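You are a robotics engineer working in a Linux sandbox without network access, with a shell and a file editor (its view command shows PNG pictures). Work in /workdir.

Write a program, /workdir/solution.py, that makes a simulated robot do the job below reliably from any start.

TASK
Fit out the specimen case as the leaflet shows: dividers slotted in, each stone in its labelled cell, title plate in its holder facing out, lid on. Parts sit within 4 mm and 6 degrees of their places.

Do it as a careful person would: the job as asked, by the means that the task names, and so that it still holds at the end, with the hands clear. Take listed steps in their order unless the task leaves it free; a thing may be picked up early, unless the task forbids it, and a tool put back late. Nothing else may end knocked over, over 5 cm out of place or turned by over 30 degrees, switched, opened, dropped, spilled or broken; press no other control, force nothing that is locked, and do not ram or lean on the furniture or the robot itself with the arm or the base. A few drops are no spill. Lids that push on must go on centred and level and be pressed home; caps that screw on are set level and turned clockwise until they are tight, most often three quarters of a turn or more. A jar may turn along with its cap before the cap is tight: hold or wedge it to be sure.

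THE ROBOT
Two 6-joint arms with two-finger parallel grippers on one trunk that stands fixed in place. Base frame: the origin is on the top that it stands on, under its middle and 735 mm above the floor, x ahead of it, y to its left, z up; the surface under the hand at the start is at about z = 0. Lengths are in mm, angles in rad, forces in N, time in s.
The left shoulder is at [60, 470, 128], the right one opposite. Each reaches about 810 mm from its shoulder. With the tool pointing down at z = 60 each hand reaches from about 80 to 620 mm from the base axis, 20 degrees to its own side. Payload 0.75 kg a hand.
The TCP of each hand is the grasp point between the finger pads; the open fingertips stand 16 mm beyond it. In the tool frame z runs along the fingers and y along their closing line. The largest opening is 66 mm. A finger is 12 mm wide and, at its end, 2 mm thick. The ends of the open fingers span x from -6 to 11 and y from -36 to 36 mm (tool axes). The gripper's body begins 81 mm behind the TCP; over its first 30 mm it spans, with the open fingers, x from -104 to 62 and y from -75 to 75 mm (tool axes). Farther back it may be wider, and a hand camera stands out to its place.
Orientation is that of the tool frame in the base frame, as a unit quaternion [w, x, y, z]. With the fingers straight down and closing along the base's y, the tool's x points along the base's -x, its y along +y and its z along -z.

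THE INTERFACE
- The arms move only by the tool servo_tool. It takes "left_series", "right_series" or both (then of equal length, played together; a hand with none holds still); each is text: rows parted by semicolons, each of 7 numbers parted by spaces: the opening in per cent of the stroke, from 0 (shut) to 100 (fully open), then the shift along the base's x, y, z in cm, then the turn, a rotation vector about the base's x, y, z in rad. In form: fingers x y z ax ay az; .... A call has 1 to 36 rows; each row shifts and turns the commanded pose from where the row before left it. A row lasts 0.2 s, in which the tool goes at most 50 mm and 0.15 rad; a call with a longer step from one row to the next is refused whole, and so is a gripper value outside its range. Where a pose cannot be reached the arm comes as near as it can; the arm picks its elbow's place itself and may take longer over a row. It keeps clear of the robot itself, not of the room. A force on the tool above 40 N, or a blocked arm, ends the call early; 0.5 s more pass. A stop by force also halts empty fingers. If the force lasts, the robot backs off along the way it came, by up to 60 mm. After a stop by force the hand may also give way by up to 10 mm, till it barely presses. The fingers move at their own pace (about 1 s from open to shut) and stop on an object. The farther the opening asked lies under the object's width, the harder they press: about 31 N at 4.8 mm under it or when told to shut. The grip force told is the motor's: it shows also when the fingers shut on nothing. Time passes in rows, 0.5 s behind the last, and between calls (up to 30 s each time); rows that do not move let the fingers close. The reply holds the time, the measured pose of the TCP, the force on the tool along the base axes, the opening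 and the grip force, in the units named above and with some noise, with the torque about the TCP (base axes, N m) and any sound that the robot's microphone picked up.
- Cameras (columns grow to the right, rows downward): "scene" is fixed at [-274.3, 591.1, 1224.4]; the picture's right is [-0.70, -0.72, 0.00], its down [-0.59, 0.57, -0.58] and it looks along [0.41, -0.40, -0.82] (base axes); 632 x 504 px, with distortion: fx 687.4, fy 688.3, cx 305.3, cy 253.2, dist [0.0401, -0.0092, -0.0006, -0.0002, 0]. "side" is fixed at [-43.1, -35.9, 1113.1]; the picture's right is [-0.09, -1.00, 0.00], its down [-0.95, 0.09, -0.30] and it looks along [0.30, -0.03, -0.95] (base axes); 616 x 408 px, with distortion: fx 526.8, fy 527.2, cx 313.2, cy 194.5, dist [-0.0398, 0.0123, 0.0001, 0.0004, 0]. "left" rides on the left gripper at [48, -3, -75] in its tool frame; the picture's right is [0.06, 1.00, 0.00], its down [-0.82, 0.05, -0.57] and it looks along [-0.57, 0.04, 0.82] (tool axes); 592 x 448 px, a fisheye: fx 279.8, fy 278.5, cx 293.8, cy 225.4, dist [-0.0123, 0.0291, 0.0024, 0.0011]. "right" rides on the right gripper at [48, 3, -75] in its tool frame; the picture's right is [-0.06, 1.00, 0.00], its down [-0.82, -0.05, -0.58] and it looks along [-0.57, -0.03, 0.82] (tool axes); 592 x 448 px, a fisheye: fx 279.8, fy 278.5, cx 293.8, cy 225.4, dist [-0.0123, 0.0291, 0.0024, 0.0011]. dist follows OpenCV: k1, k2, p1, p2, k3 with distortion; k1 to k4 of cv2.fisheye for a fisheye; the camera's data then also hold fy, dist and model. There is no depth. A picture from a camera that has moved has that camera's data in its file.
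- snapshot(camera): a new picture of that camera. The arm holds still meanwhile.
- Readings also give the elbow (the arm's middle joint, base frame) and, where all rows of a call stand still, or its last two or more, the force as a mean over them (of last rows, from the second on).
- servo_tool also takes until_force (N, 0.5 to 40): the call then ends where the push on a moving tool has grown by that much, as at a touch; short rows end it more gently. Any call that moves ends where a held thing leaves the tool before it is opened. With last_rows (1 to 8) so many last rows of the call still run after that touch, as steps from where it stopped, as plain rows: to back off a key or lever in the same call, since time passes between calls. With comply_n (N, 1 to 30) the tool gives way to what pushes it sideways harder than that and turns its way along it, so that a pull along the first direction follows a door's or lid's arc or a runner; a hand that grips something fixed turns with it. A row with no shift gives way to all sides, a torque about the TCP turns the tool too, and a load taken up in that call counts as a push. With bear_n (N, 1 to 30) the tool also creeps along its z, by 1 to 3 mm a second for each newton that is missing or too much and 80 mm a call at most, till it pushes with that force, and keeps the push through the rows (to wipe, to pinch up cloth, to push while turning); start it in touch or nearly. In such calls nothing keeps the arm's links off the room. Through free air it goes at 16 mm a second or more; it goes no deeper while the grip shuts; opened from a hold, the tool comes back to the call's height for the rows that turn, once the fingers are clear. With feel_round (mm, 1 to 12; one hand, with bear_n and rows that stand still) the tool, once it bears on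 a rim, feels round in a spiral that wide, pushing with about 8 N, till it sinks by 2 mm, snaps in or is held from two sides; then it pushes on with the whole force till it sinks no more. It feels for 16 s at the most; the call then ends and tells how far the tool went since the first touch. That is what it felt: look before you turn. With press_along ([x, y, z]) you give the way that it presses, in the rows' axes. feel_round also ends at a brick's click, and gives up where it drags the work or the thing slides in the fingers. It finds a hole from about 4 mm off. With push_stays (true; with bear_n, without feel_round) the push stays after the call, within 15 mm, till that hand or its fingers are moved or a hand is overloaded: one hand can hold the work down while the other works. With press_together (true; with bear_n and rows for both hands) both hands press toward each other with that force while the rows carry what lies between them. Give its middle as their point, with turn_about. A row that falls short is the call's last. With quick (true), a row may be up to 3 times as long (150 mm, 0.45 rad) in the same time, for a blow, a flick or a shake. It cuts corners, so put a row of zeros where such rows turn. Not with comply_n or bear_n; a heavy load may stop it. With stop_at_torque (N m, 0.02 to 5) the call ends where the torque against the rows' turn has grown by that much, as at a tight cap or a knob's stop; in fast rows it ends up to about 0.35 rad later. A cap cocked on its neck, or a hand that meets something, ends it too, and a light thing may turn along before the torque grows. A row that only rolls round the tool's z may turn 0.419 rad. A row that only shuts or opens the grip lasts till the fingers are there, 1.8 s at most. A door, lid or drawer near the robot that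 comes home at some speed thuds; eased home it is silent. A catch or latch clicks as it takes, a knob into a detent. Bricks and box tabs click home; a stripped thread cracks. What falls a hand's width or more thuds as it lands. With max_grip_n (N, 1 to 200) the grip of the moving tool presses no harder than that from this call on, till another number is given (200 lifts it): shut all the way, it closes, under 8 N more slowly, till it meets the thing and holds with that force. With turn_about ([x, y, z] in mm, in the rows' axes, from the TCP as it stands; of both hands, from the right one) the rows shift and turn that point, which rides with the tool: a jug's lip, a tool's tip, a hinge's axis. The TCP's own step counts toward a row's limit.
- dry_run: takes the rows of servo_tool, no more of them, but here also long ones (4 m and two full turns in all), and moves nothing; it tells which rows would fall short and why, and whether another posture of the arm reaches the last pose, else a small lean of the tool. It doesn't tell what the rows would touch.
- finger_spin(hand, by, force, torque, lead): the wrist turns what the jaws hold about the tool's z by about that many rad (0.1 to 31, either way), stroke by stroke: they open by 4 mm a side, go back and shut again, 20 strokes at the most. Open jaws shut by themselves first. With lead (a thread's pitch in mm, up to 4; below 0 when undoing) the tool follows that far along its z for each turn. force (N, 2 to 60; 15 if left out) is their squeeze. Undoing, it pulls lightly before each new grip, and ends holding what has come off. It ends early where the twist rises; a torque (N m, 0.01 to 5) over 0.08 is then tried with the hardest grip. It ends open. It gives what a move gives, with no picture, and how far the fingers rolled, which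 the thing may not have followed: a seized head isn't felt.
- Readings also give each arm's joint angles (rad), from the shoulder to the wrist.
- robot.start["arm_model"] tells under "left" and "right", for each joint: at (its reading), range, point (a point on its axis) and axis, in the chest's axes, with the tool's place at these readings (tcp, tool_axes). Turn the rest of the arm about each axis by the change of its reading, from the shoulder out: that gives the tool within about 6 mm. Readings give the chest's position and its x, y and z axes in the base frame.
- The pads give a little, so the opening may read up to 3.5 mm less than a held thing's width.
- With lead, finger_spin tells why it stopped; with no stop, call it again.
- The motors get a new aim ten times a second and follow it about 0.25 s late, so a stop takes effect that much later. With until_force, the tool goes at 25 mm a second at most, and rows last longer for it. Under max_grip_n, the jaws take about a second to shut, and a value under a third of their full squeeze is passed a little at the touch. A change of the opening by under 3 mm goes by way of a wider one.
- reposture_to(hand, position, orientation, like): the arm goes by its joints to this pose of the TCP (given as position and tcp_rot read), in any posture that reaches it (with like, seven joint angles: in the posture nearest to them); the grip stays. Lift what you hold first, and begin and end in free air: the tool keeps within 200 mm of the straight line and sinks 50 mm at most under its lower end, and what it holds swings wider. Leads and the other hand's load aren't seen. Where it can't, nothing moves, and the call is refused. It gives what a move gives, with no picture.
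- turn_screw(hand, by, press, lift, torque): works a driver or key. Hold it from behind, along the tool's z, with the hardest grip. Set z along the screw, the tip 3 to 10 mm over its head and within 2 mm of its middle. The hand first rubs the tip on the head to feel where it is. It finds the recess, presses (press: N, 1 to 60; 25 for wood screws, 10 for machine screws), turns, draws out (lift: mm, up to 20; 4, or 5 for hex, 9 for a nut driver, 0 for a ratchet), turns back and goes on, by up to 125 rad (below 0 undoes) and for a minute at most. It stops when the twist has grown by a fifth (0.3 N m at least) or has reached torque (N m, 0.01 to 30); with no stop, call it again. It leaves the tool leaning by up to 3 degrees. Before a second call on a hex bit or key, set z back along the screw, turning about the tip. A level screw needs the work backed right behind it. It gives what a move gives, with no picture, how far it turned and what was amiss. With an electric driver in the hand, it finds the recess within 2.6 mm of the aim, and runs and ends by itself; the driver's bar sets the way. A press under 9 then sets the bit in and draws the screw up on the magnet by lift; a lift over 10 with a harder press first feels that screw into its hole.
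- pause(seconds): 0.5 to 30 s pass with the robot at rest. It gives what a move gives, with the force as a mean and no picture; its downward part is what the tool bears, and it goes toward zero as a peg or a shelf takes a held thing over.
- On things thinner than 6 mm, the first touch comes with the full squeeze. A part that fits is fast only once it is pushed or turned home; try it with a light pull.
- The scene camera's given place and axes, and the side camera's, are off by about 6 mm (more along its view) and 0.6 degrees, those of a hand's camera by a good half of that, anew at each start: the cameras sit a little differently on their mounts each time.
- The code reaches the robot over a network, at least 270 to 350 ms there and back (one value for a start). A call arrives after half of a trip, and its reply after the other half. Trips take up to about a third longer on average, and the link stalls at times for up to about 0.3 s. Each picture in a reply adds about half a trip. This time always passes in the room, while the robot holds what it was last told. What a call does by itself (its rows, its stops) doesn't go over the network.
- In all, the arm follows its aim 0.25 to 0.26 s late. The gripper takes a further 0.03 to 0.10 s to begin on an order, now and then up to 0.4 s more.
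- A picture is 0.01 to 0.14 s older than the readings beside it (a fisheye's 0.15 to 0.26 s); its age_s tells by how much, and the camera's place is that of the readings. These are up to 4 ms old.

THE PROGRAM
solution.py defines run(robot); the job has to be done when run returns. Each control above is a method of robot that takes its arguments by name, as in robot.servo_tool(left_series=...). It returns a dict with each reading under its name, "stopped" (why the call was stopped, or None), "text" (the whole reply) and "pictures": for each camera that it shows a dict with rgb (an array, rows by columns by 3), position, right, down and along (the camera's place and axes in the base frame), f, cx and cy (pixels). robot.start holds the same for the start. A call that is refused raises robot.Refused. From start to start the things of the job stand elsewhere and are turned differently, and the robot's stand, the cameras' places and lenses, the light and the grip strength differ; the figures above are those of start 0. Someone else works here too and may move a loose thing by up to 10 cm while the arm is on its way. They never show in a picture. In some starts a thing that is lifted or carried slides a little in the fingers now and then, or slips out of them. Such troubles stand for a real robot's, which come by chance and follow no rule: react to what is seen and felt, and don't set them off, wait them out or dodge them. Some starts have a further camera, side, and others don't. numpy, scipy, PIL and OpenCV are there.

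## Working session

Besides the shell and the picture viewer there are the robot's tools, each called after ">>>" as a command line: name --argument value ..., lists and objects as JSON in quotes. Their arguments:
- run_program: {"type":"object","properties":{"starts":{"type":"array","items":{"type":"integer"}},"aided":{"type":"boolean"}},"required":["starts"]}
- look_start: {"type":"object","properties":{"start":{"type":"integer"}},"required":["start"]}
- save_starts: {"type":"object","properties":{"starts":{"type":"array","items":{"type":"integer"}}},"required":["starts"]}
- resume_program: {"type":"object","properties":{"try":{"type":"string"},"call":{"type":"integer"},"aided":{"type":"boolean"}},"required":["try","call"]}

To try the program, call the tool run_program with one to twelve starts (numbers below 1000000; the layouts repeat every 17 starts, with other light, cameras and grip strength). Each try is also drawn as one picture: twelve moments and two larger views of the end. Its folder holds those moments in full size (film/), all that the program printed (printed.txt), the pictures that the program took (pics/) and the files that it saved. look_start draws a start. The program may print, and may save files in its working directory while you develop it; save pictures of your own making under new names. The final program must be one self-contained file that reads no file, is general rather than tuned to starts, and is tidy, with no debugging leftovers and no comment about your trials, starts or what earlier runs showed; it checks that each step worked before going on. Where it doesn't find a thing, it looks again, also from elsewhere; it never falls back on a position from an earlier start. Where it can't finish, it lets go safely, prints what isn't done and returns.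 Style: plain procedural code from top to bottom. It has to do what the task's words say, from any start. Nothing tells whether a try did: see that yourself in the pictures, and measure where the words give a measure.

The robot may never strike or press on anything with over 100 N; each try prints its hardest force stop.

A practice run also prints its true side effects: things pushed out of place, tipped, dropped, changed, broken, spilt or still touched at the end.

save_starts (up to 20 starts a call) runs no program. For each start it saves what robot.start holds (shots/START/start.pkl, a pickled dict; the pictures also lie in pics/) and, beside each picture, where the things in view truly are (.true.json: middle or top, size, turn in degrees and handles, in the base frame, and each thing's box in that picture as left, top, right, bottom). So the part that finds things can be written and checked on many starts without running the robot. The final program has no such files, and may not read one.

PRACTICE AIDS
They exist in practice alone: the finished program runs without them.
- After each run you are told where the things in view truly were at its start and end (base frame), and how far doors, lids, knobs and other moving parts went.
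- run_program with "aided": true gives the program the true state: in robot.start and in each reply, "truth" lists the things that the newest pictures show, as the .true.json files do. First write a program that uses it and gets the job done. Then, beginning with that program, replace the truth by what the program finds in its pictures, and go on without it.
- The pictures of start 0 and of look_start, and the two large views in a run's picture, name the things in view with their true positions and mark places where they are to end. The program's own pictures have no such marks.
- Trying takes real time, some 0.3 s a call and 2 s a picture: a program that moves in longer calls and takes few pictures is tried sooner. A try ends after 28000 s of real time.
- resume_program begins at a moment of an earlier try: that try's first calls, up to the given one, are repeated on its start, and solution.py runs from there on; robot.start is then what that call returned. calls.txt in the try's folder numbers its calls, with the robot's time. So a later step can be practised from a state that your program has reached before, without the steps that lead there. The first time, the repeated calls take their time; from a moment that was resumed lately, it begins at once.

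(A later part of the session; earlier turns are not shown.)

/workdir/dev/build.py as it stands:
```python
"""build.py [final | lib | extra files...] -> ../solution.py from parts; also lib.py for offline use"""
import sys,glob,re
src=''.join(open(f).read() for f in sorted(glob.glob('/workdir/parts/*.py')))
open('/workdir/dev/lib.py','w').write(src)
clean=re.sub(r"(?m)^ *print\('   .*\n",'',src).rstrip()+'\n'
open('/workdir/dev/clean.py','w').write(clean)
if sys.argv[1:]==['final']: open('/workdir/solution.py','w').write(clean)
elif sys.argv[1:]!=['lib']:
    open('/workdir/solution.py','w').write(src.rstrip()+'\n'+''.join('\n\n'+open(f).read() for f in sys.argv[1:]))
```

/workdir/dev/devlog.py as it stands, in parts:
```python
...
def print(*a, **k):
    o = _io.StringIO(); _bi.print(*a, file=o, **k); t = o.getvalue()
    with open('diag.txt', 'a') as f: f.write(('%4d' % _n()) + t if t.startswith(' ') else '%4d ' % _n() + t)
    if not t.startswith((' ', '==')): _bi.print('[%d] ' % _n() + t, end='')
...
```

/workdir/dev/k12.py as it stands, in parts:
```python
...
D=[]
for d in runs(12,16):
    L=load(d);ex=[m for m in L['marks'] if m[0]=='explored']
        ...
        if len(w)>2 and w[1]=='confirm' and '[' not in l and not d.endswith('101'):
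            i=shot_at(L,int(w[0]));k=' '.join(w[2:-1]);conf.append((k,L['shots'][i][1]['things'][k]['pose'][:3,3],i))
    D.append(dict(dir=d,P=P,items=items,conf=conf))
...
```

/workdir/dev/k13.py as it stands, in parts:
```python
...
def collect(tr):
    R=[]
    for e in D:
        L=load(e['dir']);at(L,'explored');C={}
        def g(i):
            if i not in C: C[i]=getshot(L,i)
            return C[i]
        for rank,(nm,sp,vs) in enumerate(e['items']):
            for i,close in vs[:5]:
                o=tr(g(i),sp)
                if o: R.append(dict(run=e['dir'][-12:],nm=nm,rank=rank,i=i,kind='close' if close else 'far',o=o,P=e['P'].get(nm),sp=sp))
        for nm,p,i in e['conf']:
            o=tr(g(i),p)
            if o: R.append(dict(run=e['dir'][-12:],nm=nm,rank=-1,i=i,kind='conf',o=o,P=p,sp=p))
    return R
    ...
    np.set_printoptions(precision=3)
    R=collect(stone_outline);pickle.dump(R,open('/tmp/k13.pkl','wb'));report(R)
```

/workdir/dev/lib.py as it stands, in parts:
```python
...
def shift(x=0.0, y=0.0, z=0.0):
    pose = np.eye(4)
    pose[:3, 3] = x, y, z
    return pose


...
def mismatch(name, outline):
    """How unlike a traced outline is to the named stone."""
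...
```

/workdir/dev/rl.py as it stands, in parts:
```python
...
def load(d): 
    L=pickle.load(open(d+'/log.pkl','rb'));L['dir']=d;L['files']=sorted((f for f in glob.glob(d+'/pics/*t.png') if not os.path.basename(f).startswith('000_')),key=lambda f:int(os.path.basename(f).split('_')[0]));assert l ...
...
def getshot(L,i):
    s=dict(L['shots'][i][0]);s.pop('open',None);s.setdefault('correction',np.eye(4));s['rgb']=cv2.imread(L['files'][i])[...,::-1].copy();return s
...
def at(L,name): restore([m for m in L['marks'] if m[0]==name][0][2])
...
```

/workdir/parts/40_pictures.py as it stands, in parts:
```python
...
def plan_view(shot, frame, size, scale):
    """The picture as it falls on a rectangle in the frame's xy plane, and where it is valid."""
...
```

```bash
cd /workdir; cat parts/85_plan.py parts/95_run.py
```

```text
# --------------------------------------------------------------------------
# Choosing hands, grasps and ways to put things in
# --------------------------------------------------------------------------

FINGERTIPS = shift(-3, 0, -16)      # the TCP, seen from the middle of the fingertips
KNOB_WIDTH = 18.5
# The title plate is let go leaning out, so that a finger has room between it and the case.
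PLATE_FOOT, PLATE_LEAN = np.array([-103.6, 0, 11]), np.radians(14)
PASSING_COST = 4.0


def grasp_poses(places, bearings, tilts):
    """Tool poses with the fingertips at these places, turned about the plumb and tilted."""
    return shifts(places) @ turn('z', bearings) @ turn('y', tilts) @ POINTING_DOWN @ FINGERTIPS


def stone_grasps(name):
    """Grasps that reach below a stone's middle, best with that middle on the fingers' axis."""
    bearing, tilt, kind = grid(np.arange(24) * np.pi / 12, np.linspace(-0.63, 0.63, 7), range(4)).T
    up, short = np.array([(0, 0), (0, 0.7), (3, 0), (6, 0)])[kind.astype(int)].T
    height = up - 0.56 * half_size(name)[2]
    ahead = height * np.tan(tilt) * (1 - short)
    places = np.c_[ahead * np.cos(bearing), ahead * np.sin(bearing), height]
    holds = grasp_poses(places, bearing, tilt)
    widths = grip_widths(name, holds)
    return holds, (widths - widths.min()) / 2.5 + 2 * np.abs(tilt) + up ** 2 / 5 + 10 * short


def knob_grasps():
    bearing, tilt = grid(np.radians(range(0, 360, 15)), np.radians(range(-40, 41, 8))).T
    places = np.c_[-9 * np.sin(tilt) * np.cos(bearing), -9 * np.sin(tilt) * np.sin(bearing),
                   16 - 9 * np.cos(tilt)]
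    return grasp_poses(places, bearing, tilt), 3 * np.abs(tilt)


def strip_grasps(name, roll=0.0):
    """Grasps from above on a strip that has rolled this far about its length."""
    half_length, _, half_height = np.abs(turn('x', roll)[:3, :3]) @ half_size(name)
    if name == 'title plate':
        offsets, depth = (-22, 0, 22), 7
    else:
        shares = np.array([-0.87, -0.65, -0.46, -0.24, 0, 0.24, 0.46, 0.65, 0.87])
        offsets, depth = shares * half_length, 16
    if half_height < 8:
        # It lies flat: the fingertips reach down beside it as far as there is room.
        along, bearing, tilt, up = grid(offsets[1:-1], (0, np.pi), np.radians(range(-30, 31, 15)),
                                        np.arange(0, 8, 1.2)).T
        heights, shallow = up - 4 - half_height + 5 * np.abs(np.sin(tilt)), 1.2 * up
    else:
        along, bearing, tilt, up = grid(offsets, (0, np.pi), np.radians(range(-40, 41, 10)),
                                        (0, 0.25)).T
        heights, shallow = half_height - min(depth, 2 * half_height - 3) * (1 - up), 6 * up
    holds = turn('x', -roll) @ grasp_poses(np.c_[along, 0 * along, heights], bearing, tilt)
    return holds, 2 * np.abs(along) / half_length + 2 * np.abs(tilt) + shallow


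def grasps(name, pose):
    """The TCP's poses on a thing that lies like this, in the thing's frame, and their costs."""
    if name in STRIPS:
        return strip_grasps(name, roll_of(pose))
    return stone_grasps(name) if name in STONES else knob_grasps()


def grip_widths(name, holds):
    """How wide a thing is along the closing line of each grasp."""
    across = holds[..., :3, 1]
    if name in STONES:
        steps = np.rint(np.arctan2(-across[..., 0], across[..., 1]) * 24 / np.pi)
        return things[name]['widths'][steps.astype(int) % 24]
    return 2 * np.abs(across) @ half_size(name) if name in STRIPS else KNOB_WIDTH * length(across)


def seat(name):
    """Where a thing belongs, in the frame of the case."""
    if name in STONES:
        cell, height = CELLS[list(STONES).index(name)], STONES[name][0][2]
        return shift(*cell + (RING_OFFSET / 2, 0, height / 2))
    if name in LONG_DIVIDERS:
        return shift(PITCH * (0.5 - LONG_DIVIDERS.index(name)), 0, 13) @ turn('z', np.pi / 2)
    if name in SHORT_DIVIDERS:
        return shift(0, PITCH * (1 - SHORT_DIVIDERS.index(name)), 13)
    if name == 'lid':
        return shift(z=RIM_HEIGHT)
    return shift(-104.7, 0, 13.5) @ turn('z', -np.pi / 2)


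def releases(name):
    """The poses, in the frame of the case, at which a thing may be let go, and their costs."""
    if name in STONES:
        drop, bearing = grid((1, 4, 7, 10, 13, 16), np.arange(16) * np.pi / 8).T
        return np.array([shift(z=up) for up in drop]) @ seat(name) @ turn('z', bearing), drop / 4
    if name == 'title plate':
        leaning = shift(*PLATE_FOOT) @ turn('z', -np.pi / 2) @ turn('x', PLATE_LEAN) @ shift(z=15.5)
        return leaning[None], np.zeros(1)
    return np.array([seat(name), seat(name) @ HALF_TURN]), np.zeros(2)


def awkwardness(hand, tools, opening, name):
    """For each pose of the TCP, how hard it is to come down to; infinite where that can't be."""
    flat = tools.reshape(-1, 4, 4)
    joints = joints_for(hand, flat)
    margin = np.minimum(joint_margin(joints), joint_margin(joints_for(hand, shift(z=65) @ flat)))
    balls = hand_balls(opening)
    balls[balls[:, 3] > 0, 3] += 4
    cost = np.full(len(flat), np.inf)
    reachable = np.flatnonzero(margin > 0.02)
    for first in range(0, len(reachable), 200):
        some = reachable[first:first + 200]
        room = clearance(hand, joints[some], balls, [name], floor=0 if name in STRIPS else -2,
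                         other_arm=False)
        strain = 0.2 / (margin[some] + 0.05) + 3 / (np.abs(room) + 0.7)
        cost[some] = np.where(room > 0.3, strain, np.inf)
        cost[some] += 12 * np.exp(-np.abs(base_gap(hand, joints[some], balls)) / 9)
    return (cost + 0.1 * np.abs(joints[:, 5] - arms[hand]['joints'][5])).reshape(tools.shape[:-2])


def release_costs(hand, name, holds):
    """For each grasp and each way to let the thing go, the cost."""
    poses, costs = releases(name)
    tools = things['case']['pose'] @ poses @ holds[:, None]
    opening = np.median(grip_widths(name, holds)) + (3 if name == 'title plate' else 5)
    return awkwardness(hand, tools, opening, name) + costs


def cheapest(costs, count):
    """Indices of the lowest finite costs."""
    return np.argsort(costs)[:min(count, np.isfinite(costs).sum())]


def meeting(name, giver, given, given_costs, direct=True):
    """The best way to pass a strip from hand to hand: cost, both grasps, and its pose meanwhile.

    Unless the way has to be direct, the taker may be one that has to pass the strip back.
    """
    taker = OTHER[giver]
    taken, taken_costs = strip_grasps(name)
    if direct:
        taken_costs = taken_costs + release_costs(taker, name, taken).min(axis=1)
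    giving, taking = cheapest(given_costs, 50), cheapest(taken_costs, 120)
    if not len(giving) or not len(taking):
        return None
    given, taken = given[giving], taken[taking]
    balls = hand_balls(grip_widths(name, given).max() + 20)
    givers = np.array([apply(tool, balls[:, :3]) for tool in given])
    apart = np.array([ball_distance(givers, balls[:, 3], apply(tool, balls[:, :3]), balls[:, 3])
                      for tool in taken]).T
    pairs = np.where(apart > 14, 10 / np.maximum(apart, 1), np.inf)
    pairs += given_costs[giving, None] + taken_costs[taking]
    first, second = np.unravel_index(cheapest(pairs.ravel(), 1500), pairs.shape)
    x, y, z, bearing = grid((230, 300, 370), (-70, 0, 70), (130, 190),
                            np.radians(range(0, 360, 20))).T
    level = shifts(zip(x, y, z)) @ turn('z', bearing)
    ways = []
    attitudes = np.radians([(0, 0), (45, 0), (-45, 0), (90, 0), (-90, 0), (0, 90), (0, -90)])
    for roll, pitch in attitudes:
        poses = level @ turn('x', roll) @ turn('y', pitch)
        margins = [joint_margin(joints_for(hand, poses[:, None] @ holds))
                   for hand, holds in ((giver, given), (taker, taken))]
        strain = [np.where(margin > 0.12, 0.2 / (np.abs(margin) + 0.05), np.inf)
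                  for margin in margins]
        cost = strain[0][:, first] + strain[1][:, second] + pairs[first, second]
        cost += abs(roll) + abs(pitch)
        ways += [(cost[place, pair], given[first[pair]], taken[second[pair]], poses[place])
                 for place, pair in zip(*np.unravel_index(cheapest(cost.ravel(), 120), cost.shape))]
    for way in sorted(ways, key=lambda way: way[0]):
        _, giver_hold, taker_hold, pose = way
        joints = {giver: joints_for(giver, pose @ giver_hold),
                  taker: joints_for(taker, pose @ taker_hold)}
        (mine, radii), (theirs, _) = (arm_balls(hand, joints[hand], balls) for hand in HANDS)
        loaded = hand_balls(0, carried_points(name, inverse(giver_hold)))
        if (ball_distance(mine, radii, theirs[0], radii)[0] > 14
                and clearance(giver, joints[giver], loaded, [name], other_arm=False)[0] > 25
                and clearance(taker, joints[taker], balls, [name], other_arm=False)[0] > 25):
            return way
    return None


def choose_grasp(name, hands):
    """The hand that is to pick a thing up, its grasp, its opening, and whether it passes it on."""
    holds, costs = grasps(name, things[name]['pose'])
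    tools, widths = things[name]['pose'] @ holds, grip_widths(name, holds)
    for failed in failed_grasps:
        unlike = length(((tools - failed)[:, :3] * [60, 60, 60, 1]).reshape(-1, 12))
        costs = costs + 5 * np.exp(-(unlike / 25) ** 2)
    options = []
    for opening in sorted({widths.min() + 20, widths.min() + 9, widths.max() + 9}, reverse=True):
        tight = np.where(opening - widths > 8.9, np.abs(opening - widths - 20) / 11, np.inf)
        picks = {hand: costs + tight + awkwardness(hand, tools, opening, name) for hand in hands}
        for hand, pick in picks.items():
            if len(usable := cheapest(pick, 32 if name in STONES else 200)):
                total = pick[usable] + release_costs(hand, name, holds[usable]).min(axis=1)
                options.append((total.min(), hand, holds[usable[total.argmin()]], opening, False))
        for hand, pick in picks.items():
            if min((option[0] for option in options), default=0) <= pick.min() + PASSING_COST:
                continue
            if name in STRIPS and (way := meeting(name, hand, holds, pick)):
                options.append((way[0] + PASSING_COST, hand, way[1], opening, True))
            else:
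                detour = PASSING_COST + (4 if name in STONES else 20)
                options.append((pick.min() + detour, hand, holds[pick.argmin()], opening, True))
    options = [option for option in options if np.isfinite(option[0])]
    print('   options', [(round(float(o[0]), 1), o[1], round(o[3]), o[4]) for o in options])
    if not options:
        raise Trouble(f'no hand can get hold of the {name}')
    return min(options, key=lambda option: option[0])[1:]


def free_spot(hand, name):
    """A pose on the table or the mat at which a hand can leave a thing, best for the other hand."""
    hold, opening = inverse(arms[hand]['in_hand']), arms[hand]['grip'] + 22
    lie = min(turn('x', np.arange(4) * np.pi / 2), key=lambda lie: (lie @ hold)[2, 2])
    x, y, bearing = grid(range(110, 520, 15), range(-420, 421, 20), np.arange(12) * np.pi / 6).T
    poses = shifts(zip(x, y)) @ turn('z', bearing) @ lie
    outline = half_size(name) * grid(np.linspace(-1, 1, 7), (-1, 1), (-1, 1))
    points = outline @ poses[:, :3, :3].transpose(0, 2, 1) + poses[:, None, :3, 3]
    levels = support_height(points)
    taken = covered(points, set(things) - {name, 'mat'}, 26, rests).any(axis=1)
    poses[:, 2, 3] = levels[:, 0] - apply(lie, carried_points(name, np.eye(4)))[:, 2].min()
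    distance = np.hypot(x - 200, y + 45 * SIDE[hand])
    poses = poses[cheapest(np.where(taken | (np.ptp(levels, axis=1) > 0), np.inf, distance), 200)]
    poses = np.vstack([shift(z=drop) @ poses for drop in (1, 6)])
    cost = awkwardness(hand, poses @ hold, opening, name) + poses[:, 2, 3] / 3
    if not len(usable := cheapest(cost, 30)):
        raise Trouble(f'there is no room to put the {name} down')
    holds, costs = grasps(name, lie)
    fetching = awkwardness(OTHER[hand], poses[usable, None] @ holds[cheapest(costs, 120)][::3],
                           opening, name)
    return poses[usable[np.argmin(cost[usable] + fetching.min(axis=1).clip(max=30))]]


# --------------------------------------------------------------------------
# The job
# --------------------------------------------------------------------------

STEPS = (DIVIDERS, STONES, ['title plate'], ['lid'])
MOST_FAILURES = 4


def begin(robot):
    session['robot'] = robot
    for hand in HANDS:
        arms[hand] = {'errors': np.zeros(18), 'held': None, 'opening': FULL_OPENING}
    take_readings(robot.start)
    for arm in arms.values():
        arm['aimed'] = arm['joints']


def run(robot):
    begin(robot)
    undone, failures = [name for step in STEPS for name in step], 0
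    try:
        explore()
        for step in STEPS:
            # What has failed gets a second turn, once the others are out of the way.
            for name in [*step, *step]:
                if name not in undone or failures > MOST_FAILURES:
                    continue
                if put_in_place(name):
                    undone.remove(name)
                else:
                    failures += 1
    except Trouble as trouble:
        print(f'The job cannot be begun: {trouble}')
    for hand in (*HANDS, *HANDS):
        with contextlib.suppress(Trouble):
            rise(hand)
            rest(hand)
    print('Not in place: ' + ', '.join(undone) if undone else 'The case is fitted out and closed.')
```

```bash
cd /workdir; cat parts/90_steps.py
```

```text
# --------------------------------------------------------------------------
# Taking hold, passing on and letting go
# --------------------------------------------------------------------------

BLANK_INK = 0.09    # the most print that the back of the title plate seems to bear


def go(hand, goal, step=14, within=None):
    """Slide the TCP to a pose; with within, correct it until it is that near."""
    if slide(hand, goal, step):
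        raise Trouble(f'the {hand} hand met something on its way')
    if within:
        settle(hand, goal, within)


def carry(hand, pose, step=14, within=None):
    """Slide the thing in a hand to a pose."""
    go(hand, pose @ inverse(arms[hand]['in_hand']), step, within)


def guide(hand, poses):
    """Lead the thing in a hand through some poses, one a row."""
    if follow(hand, joints_for(hand, np.array(poses) @ inverse(arms[hand]['in_hand']))):
        raise Trouble(f'the {hand} hand met something on its way')


def hover(hand, tool):
    travel(hand, joints_for(hand, hover_pose(hand, tool)))


def take_hold(hand, name):
    """Close the fingers on a thing, which they draw to their middle."""
    arm = arms[hand]
    in_hand = inverse(tool_pose(hand)) @ things[name]['pose']
    width, opening = grip_widths(name, inverse(in_hand)), arm['opening']
    set_opening(hand, 0)
    print('   grip', hand, name, round(width, 1), arm['width'])
    if not (1 if name in STRIPS else width / 2) < arm['width'] < 1.35 * width + 4:
        doubted.add(name)
        failed_grasps.append(tool_pose(hand))
        set_opening(hand, opening)
        raise Trouble(f'the fingers did not close on the {name}')
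    if name in STRIPS:
        along, across = in_hand[:3, 0] * (1, 0, 1), in_hand[:3, 1]
        if arm['width'] < 8:
            across = across * (0, 1, 0)
        axes = np.array([along, np.cross(np.cross(along, across), along), np.cross(along, across)])
        in_hand[:3, :3] = axes.T / length(axes)
    in_hand[1, 3] = 0
    arm.update(held=name, in_hand=in_hand, grip=arm['width'])


def let_go(hand, gap_width):
    arms[hand]['held'] = None
    set_opening(hand, arms[hand]['grip'] + gap_width)


def side_view(hand, name, pose):
    """Let a hand photograph a strip at this pose: the title, or the face that suits the hand."""
    half = half_size(name)
    points = apply(pose, half * grid(np.linspace(-1, 1, 7), [0], (0, 1)))
    eyes = pose[:3, 3] + (np.outer((-1, 1), pose[:3, 1]) + (0, 0, 1)) * (90 + half[0] / 2)
    side = 0 if name == 'title plate' else length(eyes - SHOULDER[hand][:3, 3]).argmin()
    return look(hand, points, eyes[side], [name])


def title_ink():
    """Look at the title plate's -y side, and tell how much print it bears."""
    plate = things['title plate']
    shot = side_view(nearest_hand(plate['pose'][:3, 3]), 'title plate', plate['pose'])
    confirm('title plate', shot)
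    face = plate['pose'] @ shift(y=-1.5) @ turn('x', np.pi / 2)
    image = np.log(plan_view(shot, face, (58, 18), 0.5)[0].sum(axis=2) + 20)
    image = cv2.GaussianBlur(image, (0, 0), 1)
    ink = cv2.morphologyEx(image, cv2.MORPH_BLACKHAT, np.ones((17, 17)))
    print('   title', np.median(ink[11:26].max(axis=0)).round(2))
    return np.median(ink[11:26].max(axis=0))


def face_plate():
    """Learn which side of the title plate bears the title, and turn its frame's -y that way."""
    plate = things['title plate']
    flip = HALF_TURN if plate['pose'][2, 2] > 0.9 else turn('x', np.pi)
    if plate['pose'][:3, 1] @ (plate['pose'][:3, 3] - (0, 0, 1000)) < 0:
        plate['pose'] = plate['pose'] @ flip
    ink = title_ink()
    if ink < 0.15:
        plate['pose'], needed = plate['pose'] @ flip, BLANK_INK
        if plate['pose'][2, 1] < 0.7:
            with contextlib.suppress(Trouble):
                needed = title_ink()
        if ink > needed:
            plate['pose'] = plate['pose'] @ flip


def pick_up(name):
    """Pick a thing up after a close look. Tells the hand, and whether it is to pass it on."""
    if name == 'title plate':
        face_plate()
    hand, hold, opening, passing = choose_grasp(name, HANDS)
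    for _ in range(3):
        arms[hand]['opening'] = opening
        hover(hand, things[name]['pose'] @ hold)
        before = things[name]['pose']
        try:
            confirm(name, photograph(hand))
        except Trouble:
            failed_grasps.append(before @ hold)
            raise
        if length(gap(before, things[name]['pose'])[:3]) < 10:
            break
    if name in STONES:
        _, hold, arms[hand]['opening'], passing = choose_grasp(name, [hand])
    goal = things[name]['pose'] @ hold
    if length(gap(tool_pose(hand), goal)[3:]) > 0.1:
        hover(hand, goal)
    if name in STRIPS and grip_widths(name, hold) > 20:
        goal = shift(z=-1.5) @ goal
    go(hand, goal, within=1.6)
    print('   at grasp', (gap(goal, tool_pose(hand)) * [1, 1, 1, 57, 57, 57]).round(1))
    if length(gap(goal, tool_pose(hand))[:3]) > 6:
        failed_grasps.append(goal)
        raise Trouble(f'the {hand} hand does not get down to the {name}')
    take_hold(hand, name)
    rise(hand)
    return hand, passing


def hand_over(giver):
    """Pass a strip to the other hand in the air. Tells whether there was a way to do so."""
    name, taker = arms[giver]['held'], OTHER[giver]
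    hold = inverse(arms[giver]['in_hand'])[None]
    way = (meeting(name, giver, hold, np.zeros(1))
           or meeting(name, giver, hold, np.zeros(1), direct=False))
    if way is None:
        return False
    _, given, taken, pose = way
    travel(giver, joints_for(giver, pose @ given))
    arms[taker]['opening'] = 24
    travel(taker, joints_for(taker, things[name]['pose'] @ taken @ shift(z=-50)))
    sight_held(giver, [photograph(taker)])
    go(taker, things[name]['pose'] @ taken, within=1.0)
    arms[giver]['held'] = None
    try:
        take_hold(taker, name)
    except Trouble:
        arms[giver]['held'] = name
        doubted.discard(name)
        go(taker, tool_pose(taker) @ shift(z=-50))
        raise
    let_go(giver, 20)
    go(giver, tool_pose(giver) @ shift(z=-50))
    return True


def drop_of(name):
    """The shift that brings a thing down on to the table, the mat or the rim of the case."""
    points = carried_points(name, things[name]['pose'])
    below = support_height(points) + RIM_HEIGHT * covered(points, ['case'], 0)
    return shift(z=(below - points[:, 2]).max())


def set_aside(hand):
    """Leave a thing on the table, if possible where the other hand can fetch it."""
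    name = arms[hand]['held']
    pose = free_spot(hand, name)
    hover(hand, pose @ inverse(arms[hand]['in_hand']))
    carry(hand, pose)
    let_go(hand, 16)
    things[name]['pose'] = drop_of(name) @ things[name]['pose']
    rise(hand)


# --------------------------------------------------------------------------
# Putting things into the case
# --------------------------------------------------------------------------

def in_case(pose, up=0.0):
    return things['case']['pose'] @ shift(z=up) @ pose


def offset_from(pose, name):
    """How far a thing is from a pose given in the case's frame, along the case's axes."""
    return gap(pose, inverse(things['case']['pose']) @ things[name]['pose'])


def aligned(shot):
    """The picture, with its camera moved so that the case shows exactly where it is known to be."""
    open_view(shot)
    pose, quality = fit(CASE, things['case']['pose'], [shot], (2, 2, 1.5, 0.3, 0.3, 0.5), ['case'])
    print('   aligned', round(quality, 2), (gap(things['case']['pose'], pose) * [1, 1, 1, 57, 57, 57]).round(1))
    if quality < 0.33:
        doubted.add('case')
        raise Trouble('the case is not where it was')
    return shot | {'correction': things['case']['pose'] @ inverse(pose)}


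def sight_held(hand, shots, spread=(4, 1.5, 3, 1, 2, 0.7), slides=(0,)):
    """Learn from pictures how a thing sits in the hand."""
    name = arms[hand]['held']
    pose, quality = refit(name, things[name]['pose'], shots, spread, slides)
    print('   held by', hand, 'seen by', [shot['hand'] for shot in shots], round(quality, 2), (gap(np.eye(4), inverse(things[name]['pose']) @ pose) * [1, 1, 1, 57, 57, 57]).round(1))
    if quality < 0.4:
        raise Trouble(f'the {name} is not seen well in the hand')
    things[name]['pose'], arms[hand]['in_hand'] = pose, inverse(tool_pose(hand)) @ pose


def jiggle(hand, pose, swing):
    """Lower the thing in a hand to a pose, in small circles so that it finds its way in."""
    way = gap(pose, things[arms[hand]['held']]['pose'])[:3]
    left = np.linspace(1, 0, 3 + 6 * max(2, round(length(way) / 8)))[1:]
    angles = np.arange(len(left)) * np.pi / 3
    sway = np.c_[np.sin(angles), -np.cos(angles)] @ pose[:3, :2].T * swing
    sway[-2:] = 0
    guide(hand, [shift(*offset) @ pose for offset in np.outer(left, way) + sway])


def end_heights(name, pose):
    """How far the two ends of a strip are above those of a pose in the case."""
    ends = np.outer((-1, 1), half_size(name) * (1, 0, 0))
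    now = inverse(things['case']['pose']) @ things[name]['pose']
    return apply(now, ends)[:, 2] - apply(pose, ends)[:, 2]


def insert_divider(hand, name, release, shot):
    """Lower a divider into its slots in stages, while the other hand's camera watches its ends."""
    observer = OTHER[hand]
    side = aligned(side_view(observer, name, in_case(release, 35)))
    sight_held(hand, [shot, side], (4, 0.6, 3, 0.3, 3, 0.5), slides=range(-60, 61, 30))
    carry(hand, in_case(release, RIM_HEIGHT + 2), within=1.0)
    print('   at 44', (offset_from(release, name) * [1, 1, 1, 57, 57, 57]).round(1))
    for up, limit, swing in ((20, 30, 1.8), (-2, 12, 1.1), (-5, 3.5, 1.1)):
        jiggle(hand, in_case(release, up), swing)
        print('   at', up, (offset_from(release, name) * [1, 1, 1, 57, 57, 57]).round(1))
        sight_held(hand, [aligned(photograph(observer))], (2, 0, 3, 0, 2.5, 0))
        print('   ends', end_heights(name, release).round(1))
        if end_heights(name, release).max() > limit:
            raise Trouble(f'the {name} does not go into its slots')
        if end_heights(name, release).max() < 3:
            break
    let_go(hand, 14)
    rise(hand)
    return photograph(observer)


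def insert_stone(hand, name, release, shot):
    """Lower a stone into its cell and let it go."""
    carry(hand, in_case(release, 28), within=1.6)
    carry(hand, in_case(release), step=8)
    print('   at', (offset_from(release, name) * [1, 1, 1, 57, 57, 57]).round(1), release[2, 3] - seat(name)[2, 3])
    let_go(hand, 8)
    rise(hand)
    return photograph(hand)


# The way of the title plate's left lower corner into the holder: down along the case's wall,
# sideways against the holder's post, and level. Each row: x, y, z, and the plate's tip.
PLATE_WAY = np.array([(-4, -2.5, 14, 0.12), (0.8, -2.5, 10, 0.12), (0.8, -2.5, 2.5, 0.12),
                      (0.8, 2.3, 2.5, 0.12), (0.8, 2.3, 2.5, 0), (0.8, 0.8, -2, 0)])


def plate_poses(release, rows):
    corner = PLATE_FOOT + (0, 35, 0)
    return [in_case(shift(*corner + row[:3]) @ turn('x', -row[3]) @ shift(*-corner) @ release)
            for row in rows]


def insert_plate(hand, name, release, shot):
    """Lead the title plate into its holder corner first, and let go if it is seen to be down."""
    observer = OTHER[hand]
    side = aligned(side_view(observer, name, in_case(release, 10)))
    sight_held(hand, [shot, side], (2, 0.4, 2, 0.5, 3, 0.5))
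    carry(hand, plate_poses(release, [PLATE_WAY[0] + (-4, 0, 22, 0)])[0])
    carry(hand, plate_poses(release, PLATE_WAY)[0], within=1.0)
    confirm('case', photograph(hand))
    legs = [np.linspace(start, end, 6)[1:] for start, end in zip(PLATE_WAY, PLATE_WAY[1:])]
    guide(hand, plate_poses(release, np.vstack(legs)))
    print('   at end', (offset_from(release, name) * [1, 1, 1, 57, 57, 57]).round(1))
    shots = [aligned(photograph(hand)), aligned(photograph(observer))]
    sight_held(hand, shots, (1.5, 0.7, 2, 1.5, 6, 0.7))
    print('   ends', end_heights(name, release).round(1), (offset_from(release, name) * [1, 1, 1, 57, 57, 57]).round(1))
    if end_heights(name, release).max() > 3.5:
        go(hand, shift(z=12) @ tool_pose(hand), step=4)
        raise Trouble(f'the {name} does not go into its holder')
    let_go(hand, 5)
    go(hand, shift(z=20) @ tool_pose(hand) @ shift(z=-10))
    rise(hand)
    return seat_view(name)


def insert_lid(hand, name, release, shot):
    """Lower the lid, in wider and wider circles, until it has sunk in between the walls."""
    sight_held(hand, [shot], (1.5, 1.5, 1.5, 1.5, 1.5, 1.5))
    carry(hand, in_case(release, 11), within=0.9)
    print('   at 11', (offset_from(release, name) * [1, 1, 1, 57, 57, 57]).round(1))
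    for swing in (1.5, 3, 4, 5):
        jiggle(hand, in_case(release, -3), swing)
        print('   at -3', (offset_from(release, name) * [1, 1, 1, 57, 57, 57]).round(1))
        if offset_from(release, name)[2] < 2:
            let_go(hand, 20)
            go(hand, shift(z=50) @ tool_pose(hand))
            return seat_view(name)
    raise Trouble('the lid does not go in between the walls')


def seat_view(name):
    """Photograph a thing's place in the case."""
    pose, half = in_case(seat(name)), half_size(name)
    hand = nearest_hand(pose[:3, 3])
    if name in STRIPS:
        return side_view(hand, name, pose)
    eye = pose[:3, 3] + (-30, 0, 150 + half.max() / 2)
    return look(hand, apply(pose, half * CORNERS), eye, [name])


def nearest_seat(name):
    """A thing's place in the case, with the thing turned the way round that it is."""
    return min(seat(name), seat(name) @ HALF_TURN,
               key=lambda place: length(offset_from(place, name)[3:]))


def sight_seat(name, shot):
    """Learn from a picture how a thing lies that ought to be in its place."""
    shot = aligned(shot)
    doubted.add(name)
    if name not in STONES:
        spread = 1.5, 1.5, 3, 1.5, 250 / half_size(name)[0], 0.7
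        pose, quality = refit(name, in_case(nearest_seat(name)), [shot], spread)
        print('   seat quality', round(quality, 2))
        if quality > 0.45:
            note(name, pose)
    elif outline := outline_in_case(name, shot):
        note_stone(name, outline)


def take_seat(name):
    """Count a thing as done if it has been seen in its place. Tells whether it has."""
    place, corners = nearest_seat(name), half_size(name) * CORNERS
    off = length(offset_from(place, name)[:3])
    askew = length(apply(things[name]['pose'], corners) - apply(in_case(place), corners)).max()
    print('   seat', is_known(name), round(off, 1), round(askew, 1), (offset_from(place, name) * [1, 1, 1, 57, 57, 57]).round(1))
    if is_known(name) and (off < 24 if name in STONES else off < 3.5 and askew < 5.5):
        things[name].update(seat=place, pose=in_case(place))
    return 'seat' in things[name]


def deliver(hand, name):
    """Bring the thing in a hand to its place. Tells whether that hand could reach it."""
    hold = inverse(arms[hand]['in_hand'])
    costs = release_costs(hand, name, hold[None])[0]
    if not np.isfinite(costs).any():
        return False
    release = releases(name)[0][costs.argmin()]
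    hover(hand, in_case(release) @ hold)
    shot = photograph(hand)
    confirm('case', shot)
    insert = (insert_stone if name in STONES else insert_divider if name in DIVIDERS
              else insert_lid if name == 'lid' else insert_plate)
    sight_seat(name, insert(hand, name, release, shot))
    if not take_seat(name):
        raise Trouble(f'the {name} is not seen in its place')
    return True


def advance(name):
    """Do the next thing that it takes to get a thing into its place."""
    if not is_known('case'):
        find_again('case')
    hand, passing = next((hand for hand in HANDS if arms[hand]['held'] == name), None), False
    if hand is None:
        if name in things and length(offset_from(seat(name), name)[:3]) < 25:
            sight_seat(name, seat_view(name))
        if not is_known(name):
            find_again(name)
        if take_seat(name):
            return
        hand, passing = pick_up(name)
    if (passing or not deliver(hand, name)) and not (name in STRIPS and hand_over(hand)):
        set_aside(hand)


def put_down(hand):
    """Get rid of a thing that cannot be brought to its place: on a free spot, or where it is."""
    with contextlib.suppress(Trouble):
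        rise(hand)
        set_aside(hand)
    if name := arms[hand]['held']:
        with contextlib.suppress(Trouble):
            go(hand, drop_of(name) @ tool_pose(hand), step=6)
        with contextlib.suppress(Trouble):
            let_go(hand, 16)
        doubted.add(name)


def put_in_place(name):
    """Try to get a thing into its place, and end with empty hands. Tells whether it is there."""
    for _ in range(8):
        if 'seat' in things.get(name, {}):
            break
        try:
            for hand in HANDS:
                rise(hand)
            advance(name)
        except Trouble as trouble:
            print(f'{name}: {trouble}')
            if isinstance(trouble, Lost):
                break
    for hand in set(HANDS) - set(free_hands()):
        put_down(hand)
    return 'seat' in things.get(name, {})
```

```bash
cd /workdir/dev; export OMP_NUM_THREADS=1; python build.py lib; sed -i "s/for d in runs(12,16):/for d in runs(12,16,17):/; s/k=' '.join(w\[2:-1\]);conf.append((k,L\['shots'\]\[i\]\[1\]\['things'\]\[k\]/k0=' '.join(w[2:-1]);k=k0.replace('sea urchin','fossil urchin');conf.append((k,L['shots'][i][1]['things'][k0]/" k12.py; grep -n "conf.append" k12.py; time python k12.py 2>&1 | tail -30; time python k13.py
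```

```text
23:            i=shot_at(L,int(w[0]));k0=' '.join(w[2:-1]);k=k0.replace('sea urchin','fossil urchin');conf.append((k,L['shots'][i][1]['things'][k0]['pose'][:3,3],i))
/workdir/runs/012_start3 50 12 []
/workdir/runs/012_start6 50 12 []
/workdir/runs/012_start9 50 12 []
/workdir/runs/012_start11 50 12 []
/workdir/runs/012_start12 50 12 []
/workdir/runs/012_start13 50 12 []
/workdir/runs/012_start14 50 12 []
/workdir/runs/012_start15 50 13 []
/workdir/runs/012_start16 50 12 []
/workdir/runs/016_start100 50 12 []
/workdir/runs/016_start101 50 12 []
/workdir/runs/016_start102 50 12 []
/workdir/runs/016_start103 50 12 []
/workdir/runs/016_start104 50 12 []
/workdir/runs/016_start105 50 12 []
/workdir/runs/016_start106 50 12 []
/workdir/runs/016_start108 50 12 []
/workdir/runs/016_start109 50 12 []
/workdir/runs/017_start110 50 13 []
/workdir/runs/017_start111 50 12 []
/workdir/runs/017_start112 50 12 []
/workdir/runs/017_start113 50 12 []
/workdir/runs/017_start114 50 12 []
/workdir/runs/017_start115 50 12 []
/workdir/runs/017_start116 50 12 []
/workdir/runs/017_start117 50 12 []
/workdir/runs/017_start118 50 12 []
/workdir/runs/017_start119 50 12 []
amethyst        175 m50/90/98 [1.1 2.6 3.4] >5: 2 wrong 0 sq [0.013 0.016 0.029 0.037 0.038] maxrank 4
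pyrite          188 m50/90/98 [3.  4.8 7.2] >5: 16 wrong 48 sq [0.018 0.037 0.062 0.073 0.078] maxrank 9
malachite       155 m50/90/98 [0.9 1.7 2.9] >5: 0 wrong 0 sq [0.016 0.022 0.028 0.034 0.037] maxrank 5
quartz crystal  162 m50/90/98 [0.5 2.3 5. ] >5: 4 wrong 28 sq [0.017 0.025 0.038 0.047 0.063] maxrank 10
jasper          171 m50/90/98 [1.1 2.3 3.3] >5: 0 wrong 0 sq [0.013 0.019 0.028 0.032 0.035] maxrank 4
ammonite        171 m50/90/98 [0.8 1.9 2.8] >5: 2 wrong 1 sq [0.001 0.003 0.007 0.014 0.018] maxrank 28
sodalite        161 m50/90/98 [1.2 4.2 5.9] >5: 8 wrong 0 sq [0.011 0.017 0.028 0.039 0.04 ] maxrank 5
sulphur         165 m50/90/98 [1.1 2.5 2.9] >5: 0 wrong 0 sq [0.002 0.005 0.027 0.04  0.046] maxrank 7
obsidian        161 m50/90/98 [0.8 2.3 3.3] >5: 0 wrong 0 sq [0.006 0.016 0.026 0.033 0.041] maxrank 7
rose quartz     126 m50/90/98 [0.6 1.9 3.4] >5: 1 wrong 0 sq [0.005 0.009 0.02  0.029 0.033] maxrank 11
fossil urchin   153 m50/90/98 [ 0.4  3.1 16.7] >5: 11 wrong 9 sq [0.    0.002 0.007 0.018 0.029] maxrank 13
carnelian       161 m50/90/98 [1.3 3.5 5.7] >5: 5 wrong 1 sq [0.014 0.022 0.031 0.041 0.047] maxrank 7
junk 2956 [(2, np.int64(1)), (3, np.int64(2)), (4, np.int64(6)), (5, np.int64(20)), (7, np.int64(112)), (9, np.int64(284))]
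real	2m43.712s
user	2m38.968s
sys	0m1.196s

real	1m12.148s
user	1m9.604s
sys	0m0.943s
```

```bash
cd /workdir/dev; export OMP_NUM_THREADS=1; cat > k17.py <<'E'
from k13 import *
R=pickle.load(open('/tmp/k13.pkl','rb'))
ims=[]
for r in R:
    if r['nm'] in('quartz crystal',) and r['kind']!='conf' and mismatch(r['nm'],r['o'])>mismatch('fossil urchin',r['o'])-.5 and r['o']['near']>.4:
        d=[e['dir'] for e in D if e['dir'].endswith(r['run'])][0]
        L=load(d);at(L,'explored');s=getshot(L,r['i']);o=r['o']
        im,_=plan_view(s,shift(*o['middle']),(66,66),.33)
        im=np.uint8(255*(im/255.)**.7).copy()
        cv2.putText(im,'%s %s'%(r['run'][-3:],r['kind']),(2,12),0,.4,(255,0,0));cv2.putText(im,'%.0f %.0f q%.1f u%.1f'%(o['widths'].max(),o['widths'].min(),mismatch(r['nm'],o),mismatch('fossil urchin',o)),(2,190),0,.45,(255,0,0))
        ims.append(im)
print(len(ims))
while len(ims)%6: ims.append(0*ims[0])
cv2.imwrite('/workdir/v/a.png',np.vstack([np.hstack(ims[i:i+6]) for i in range(0,len(ims),6)])[...,::-1])
E
python k17.py
```

```text
14
```

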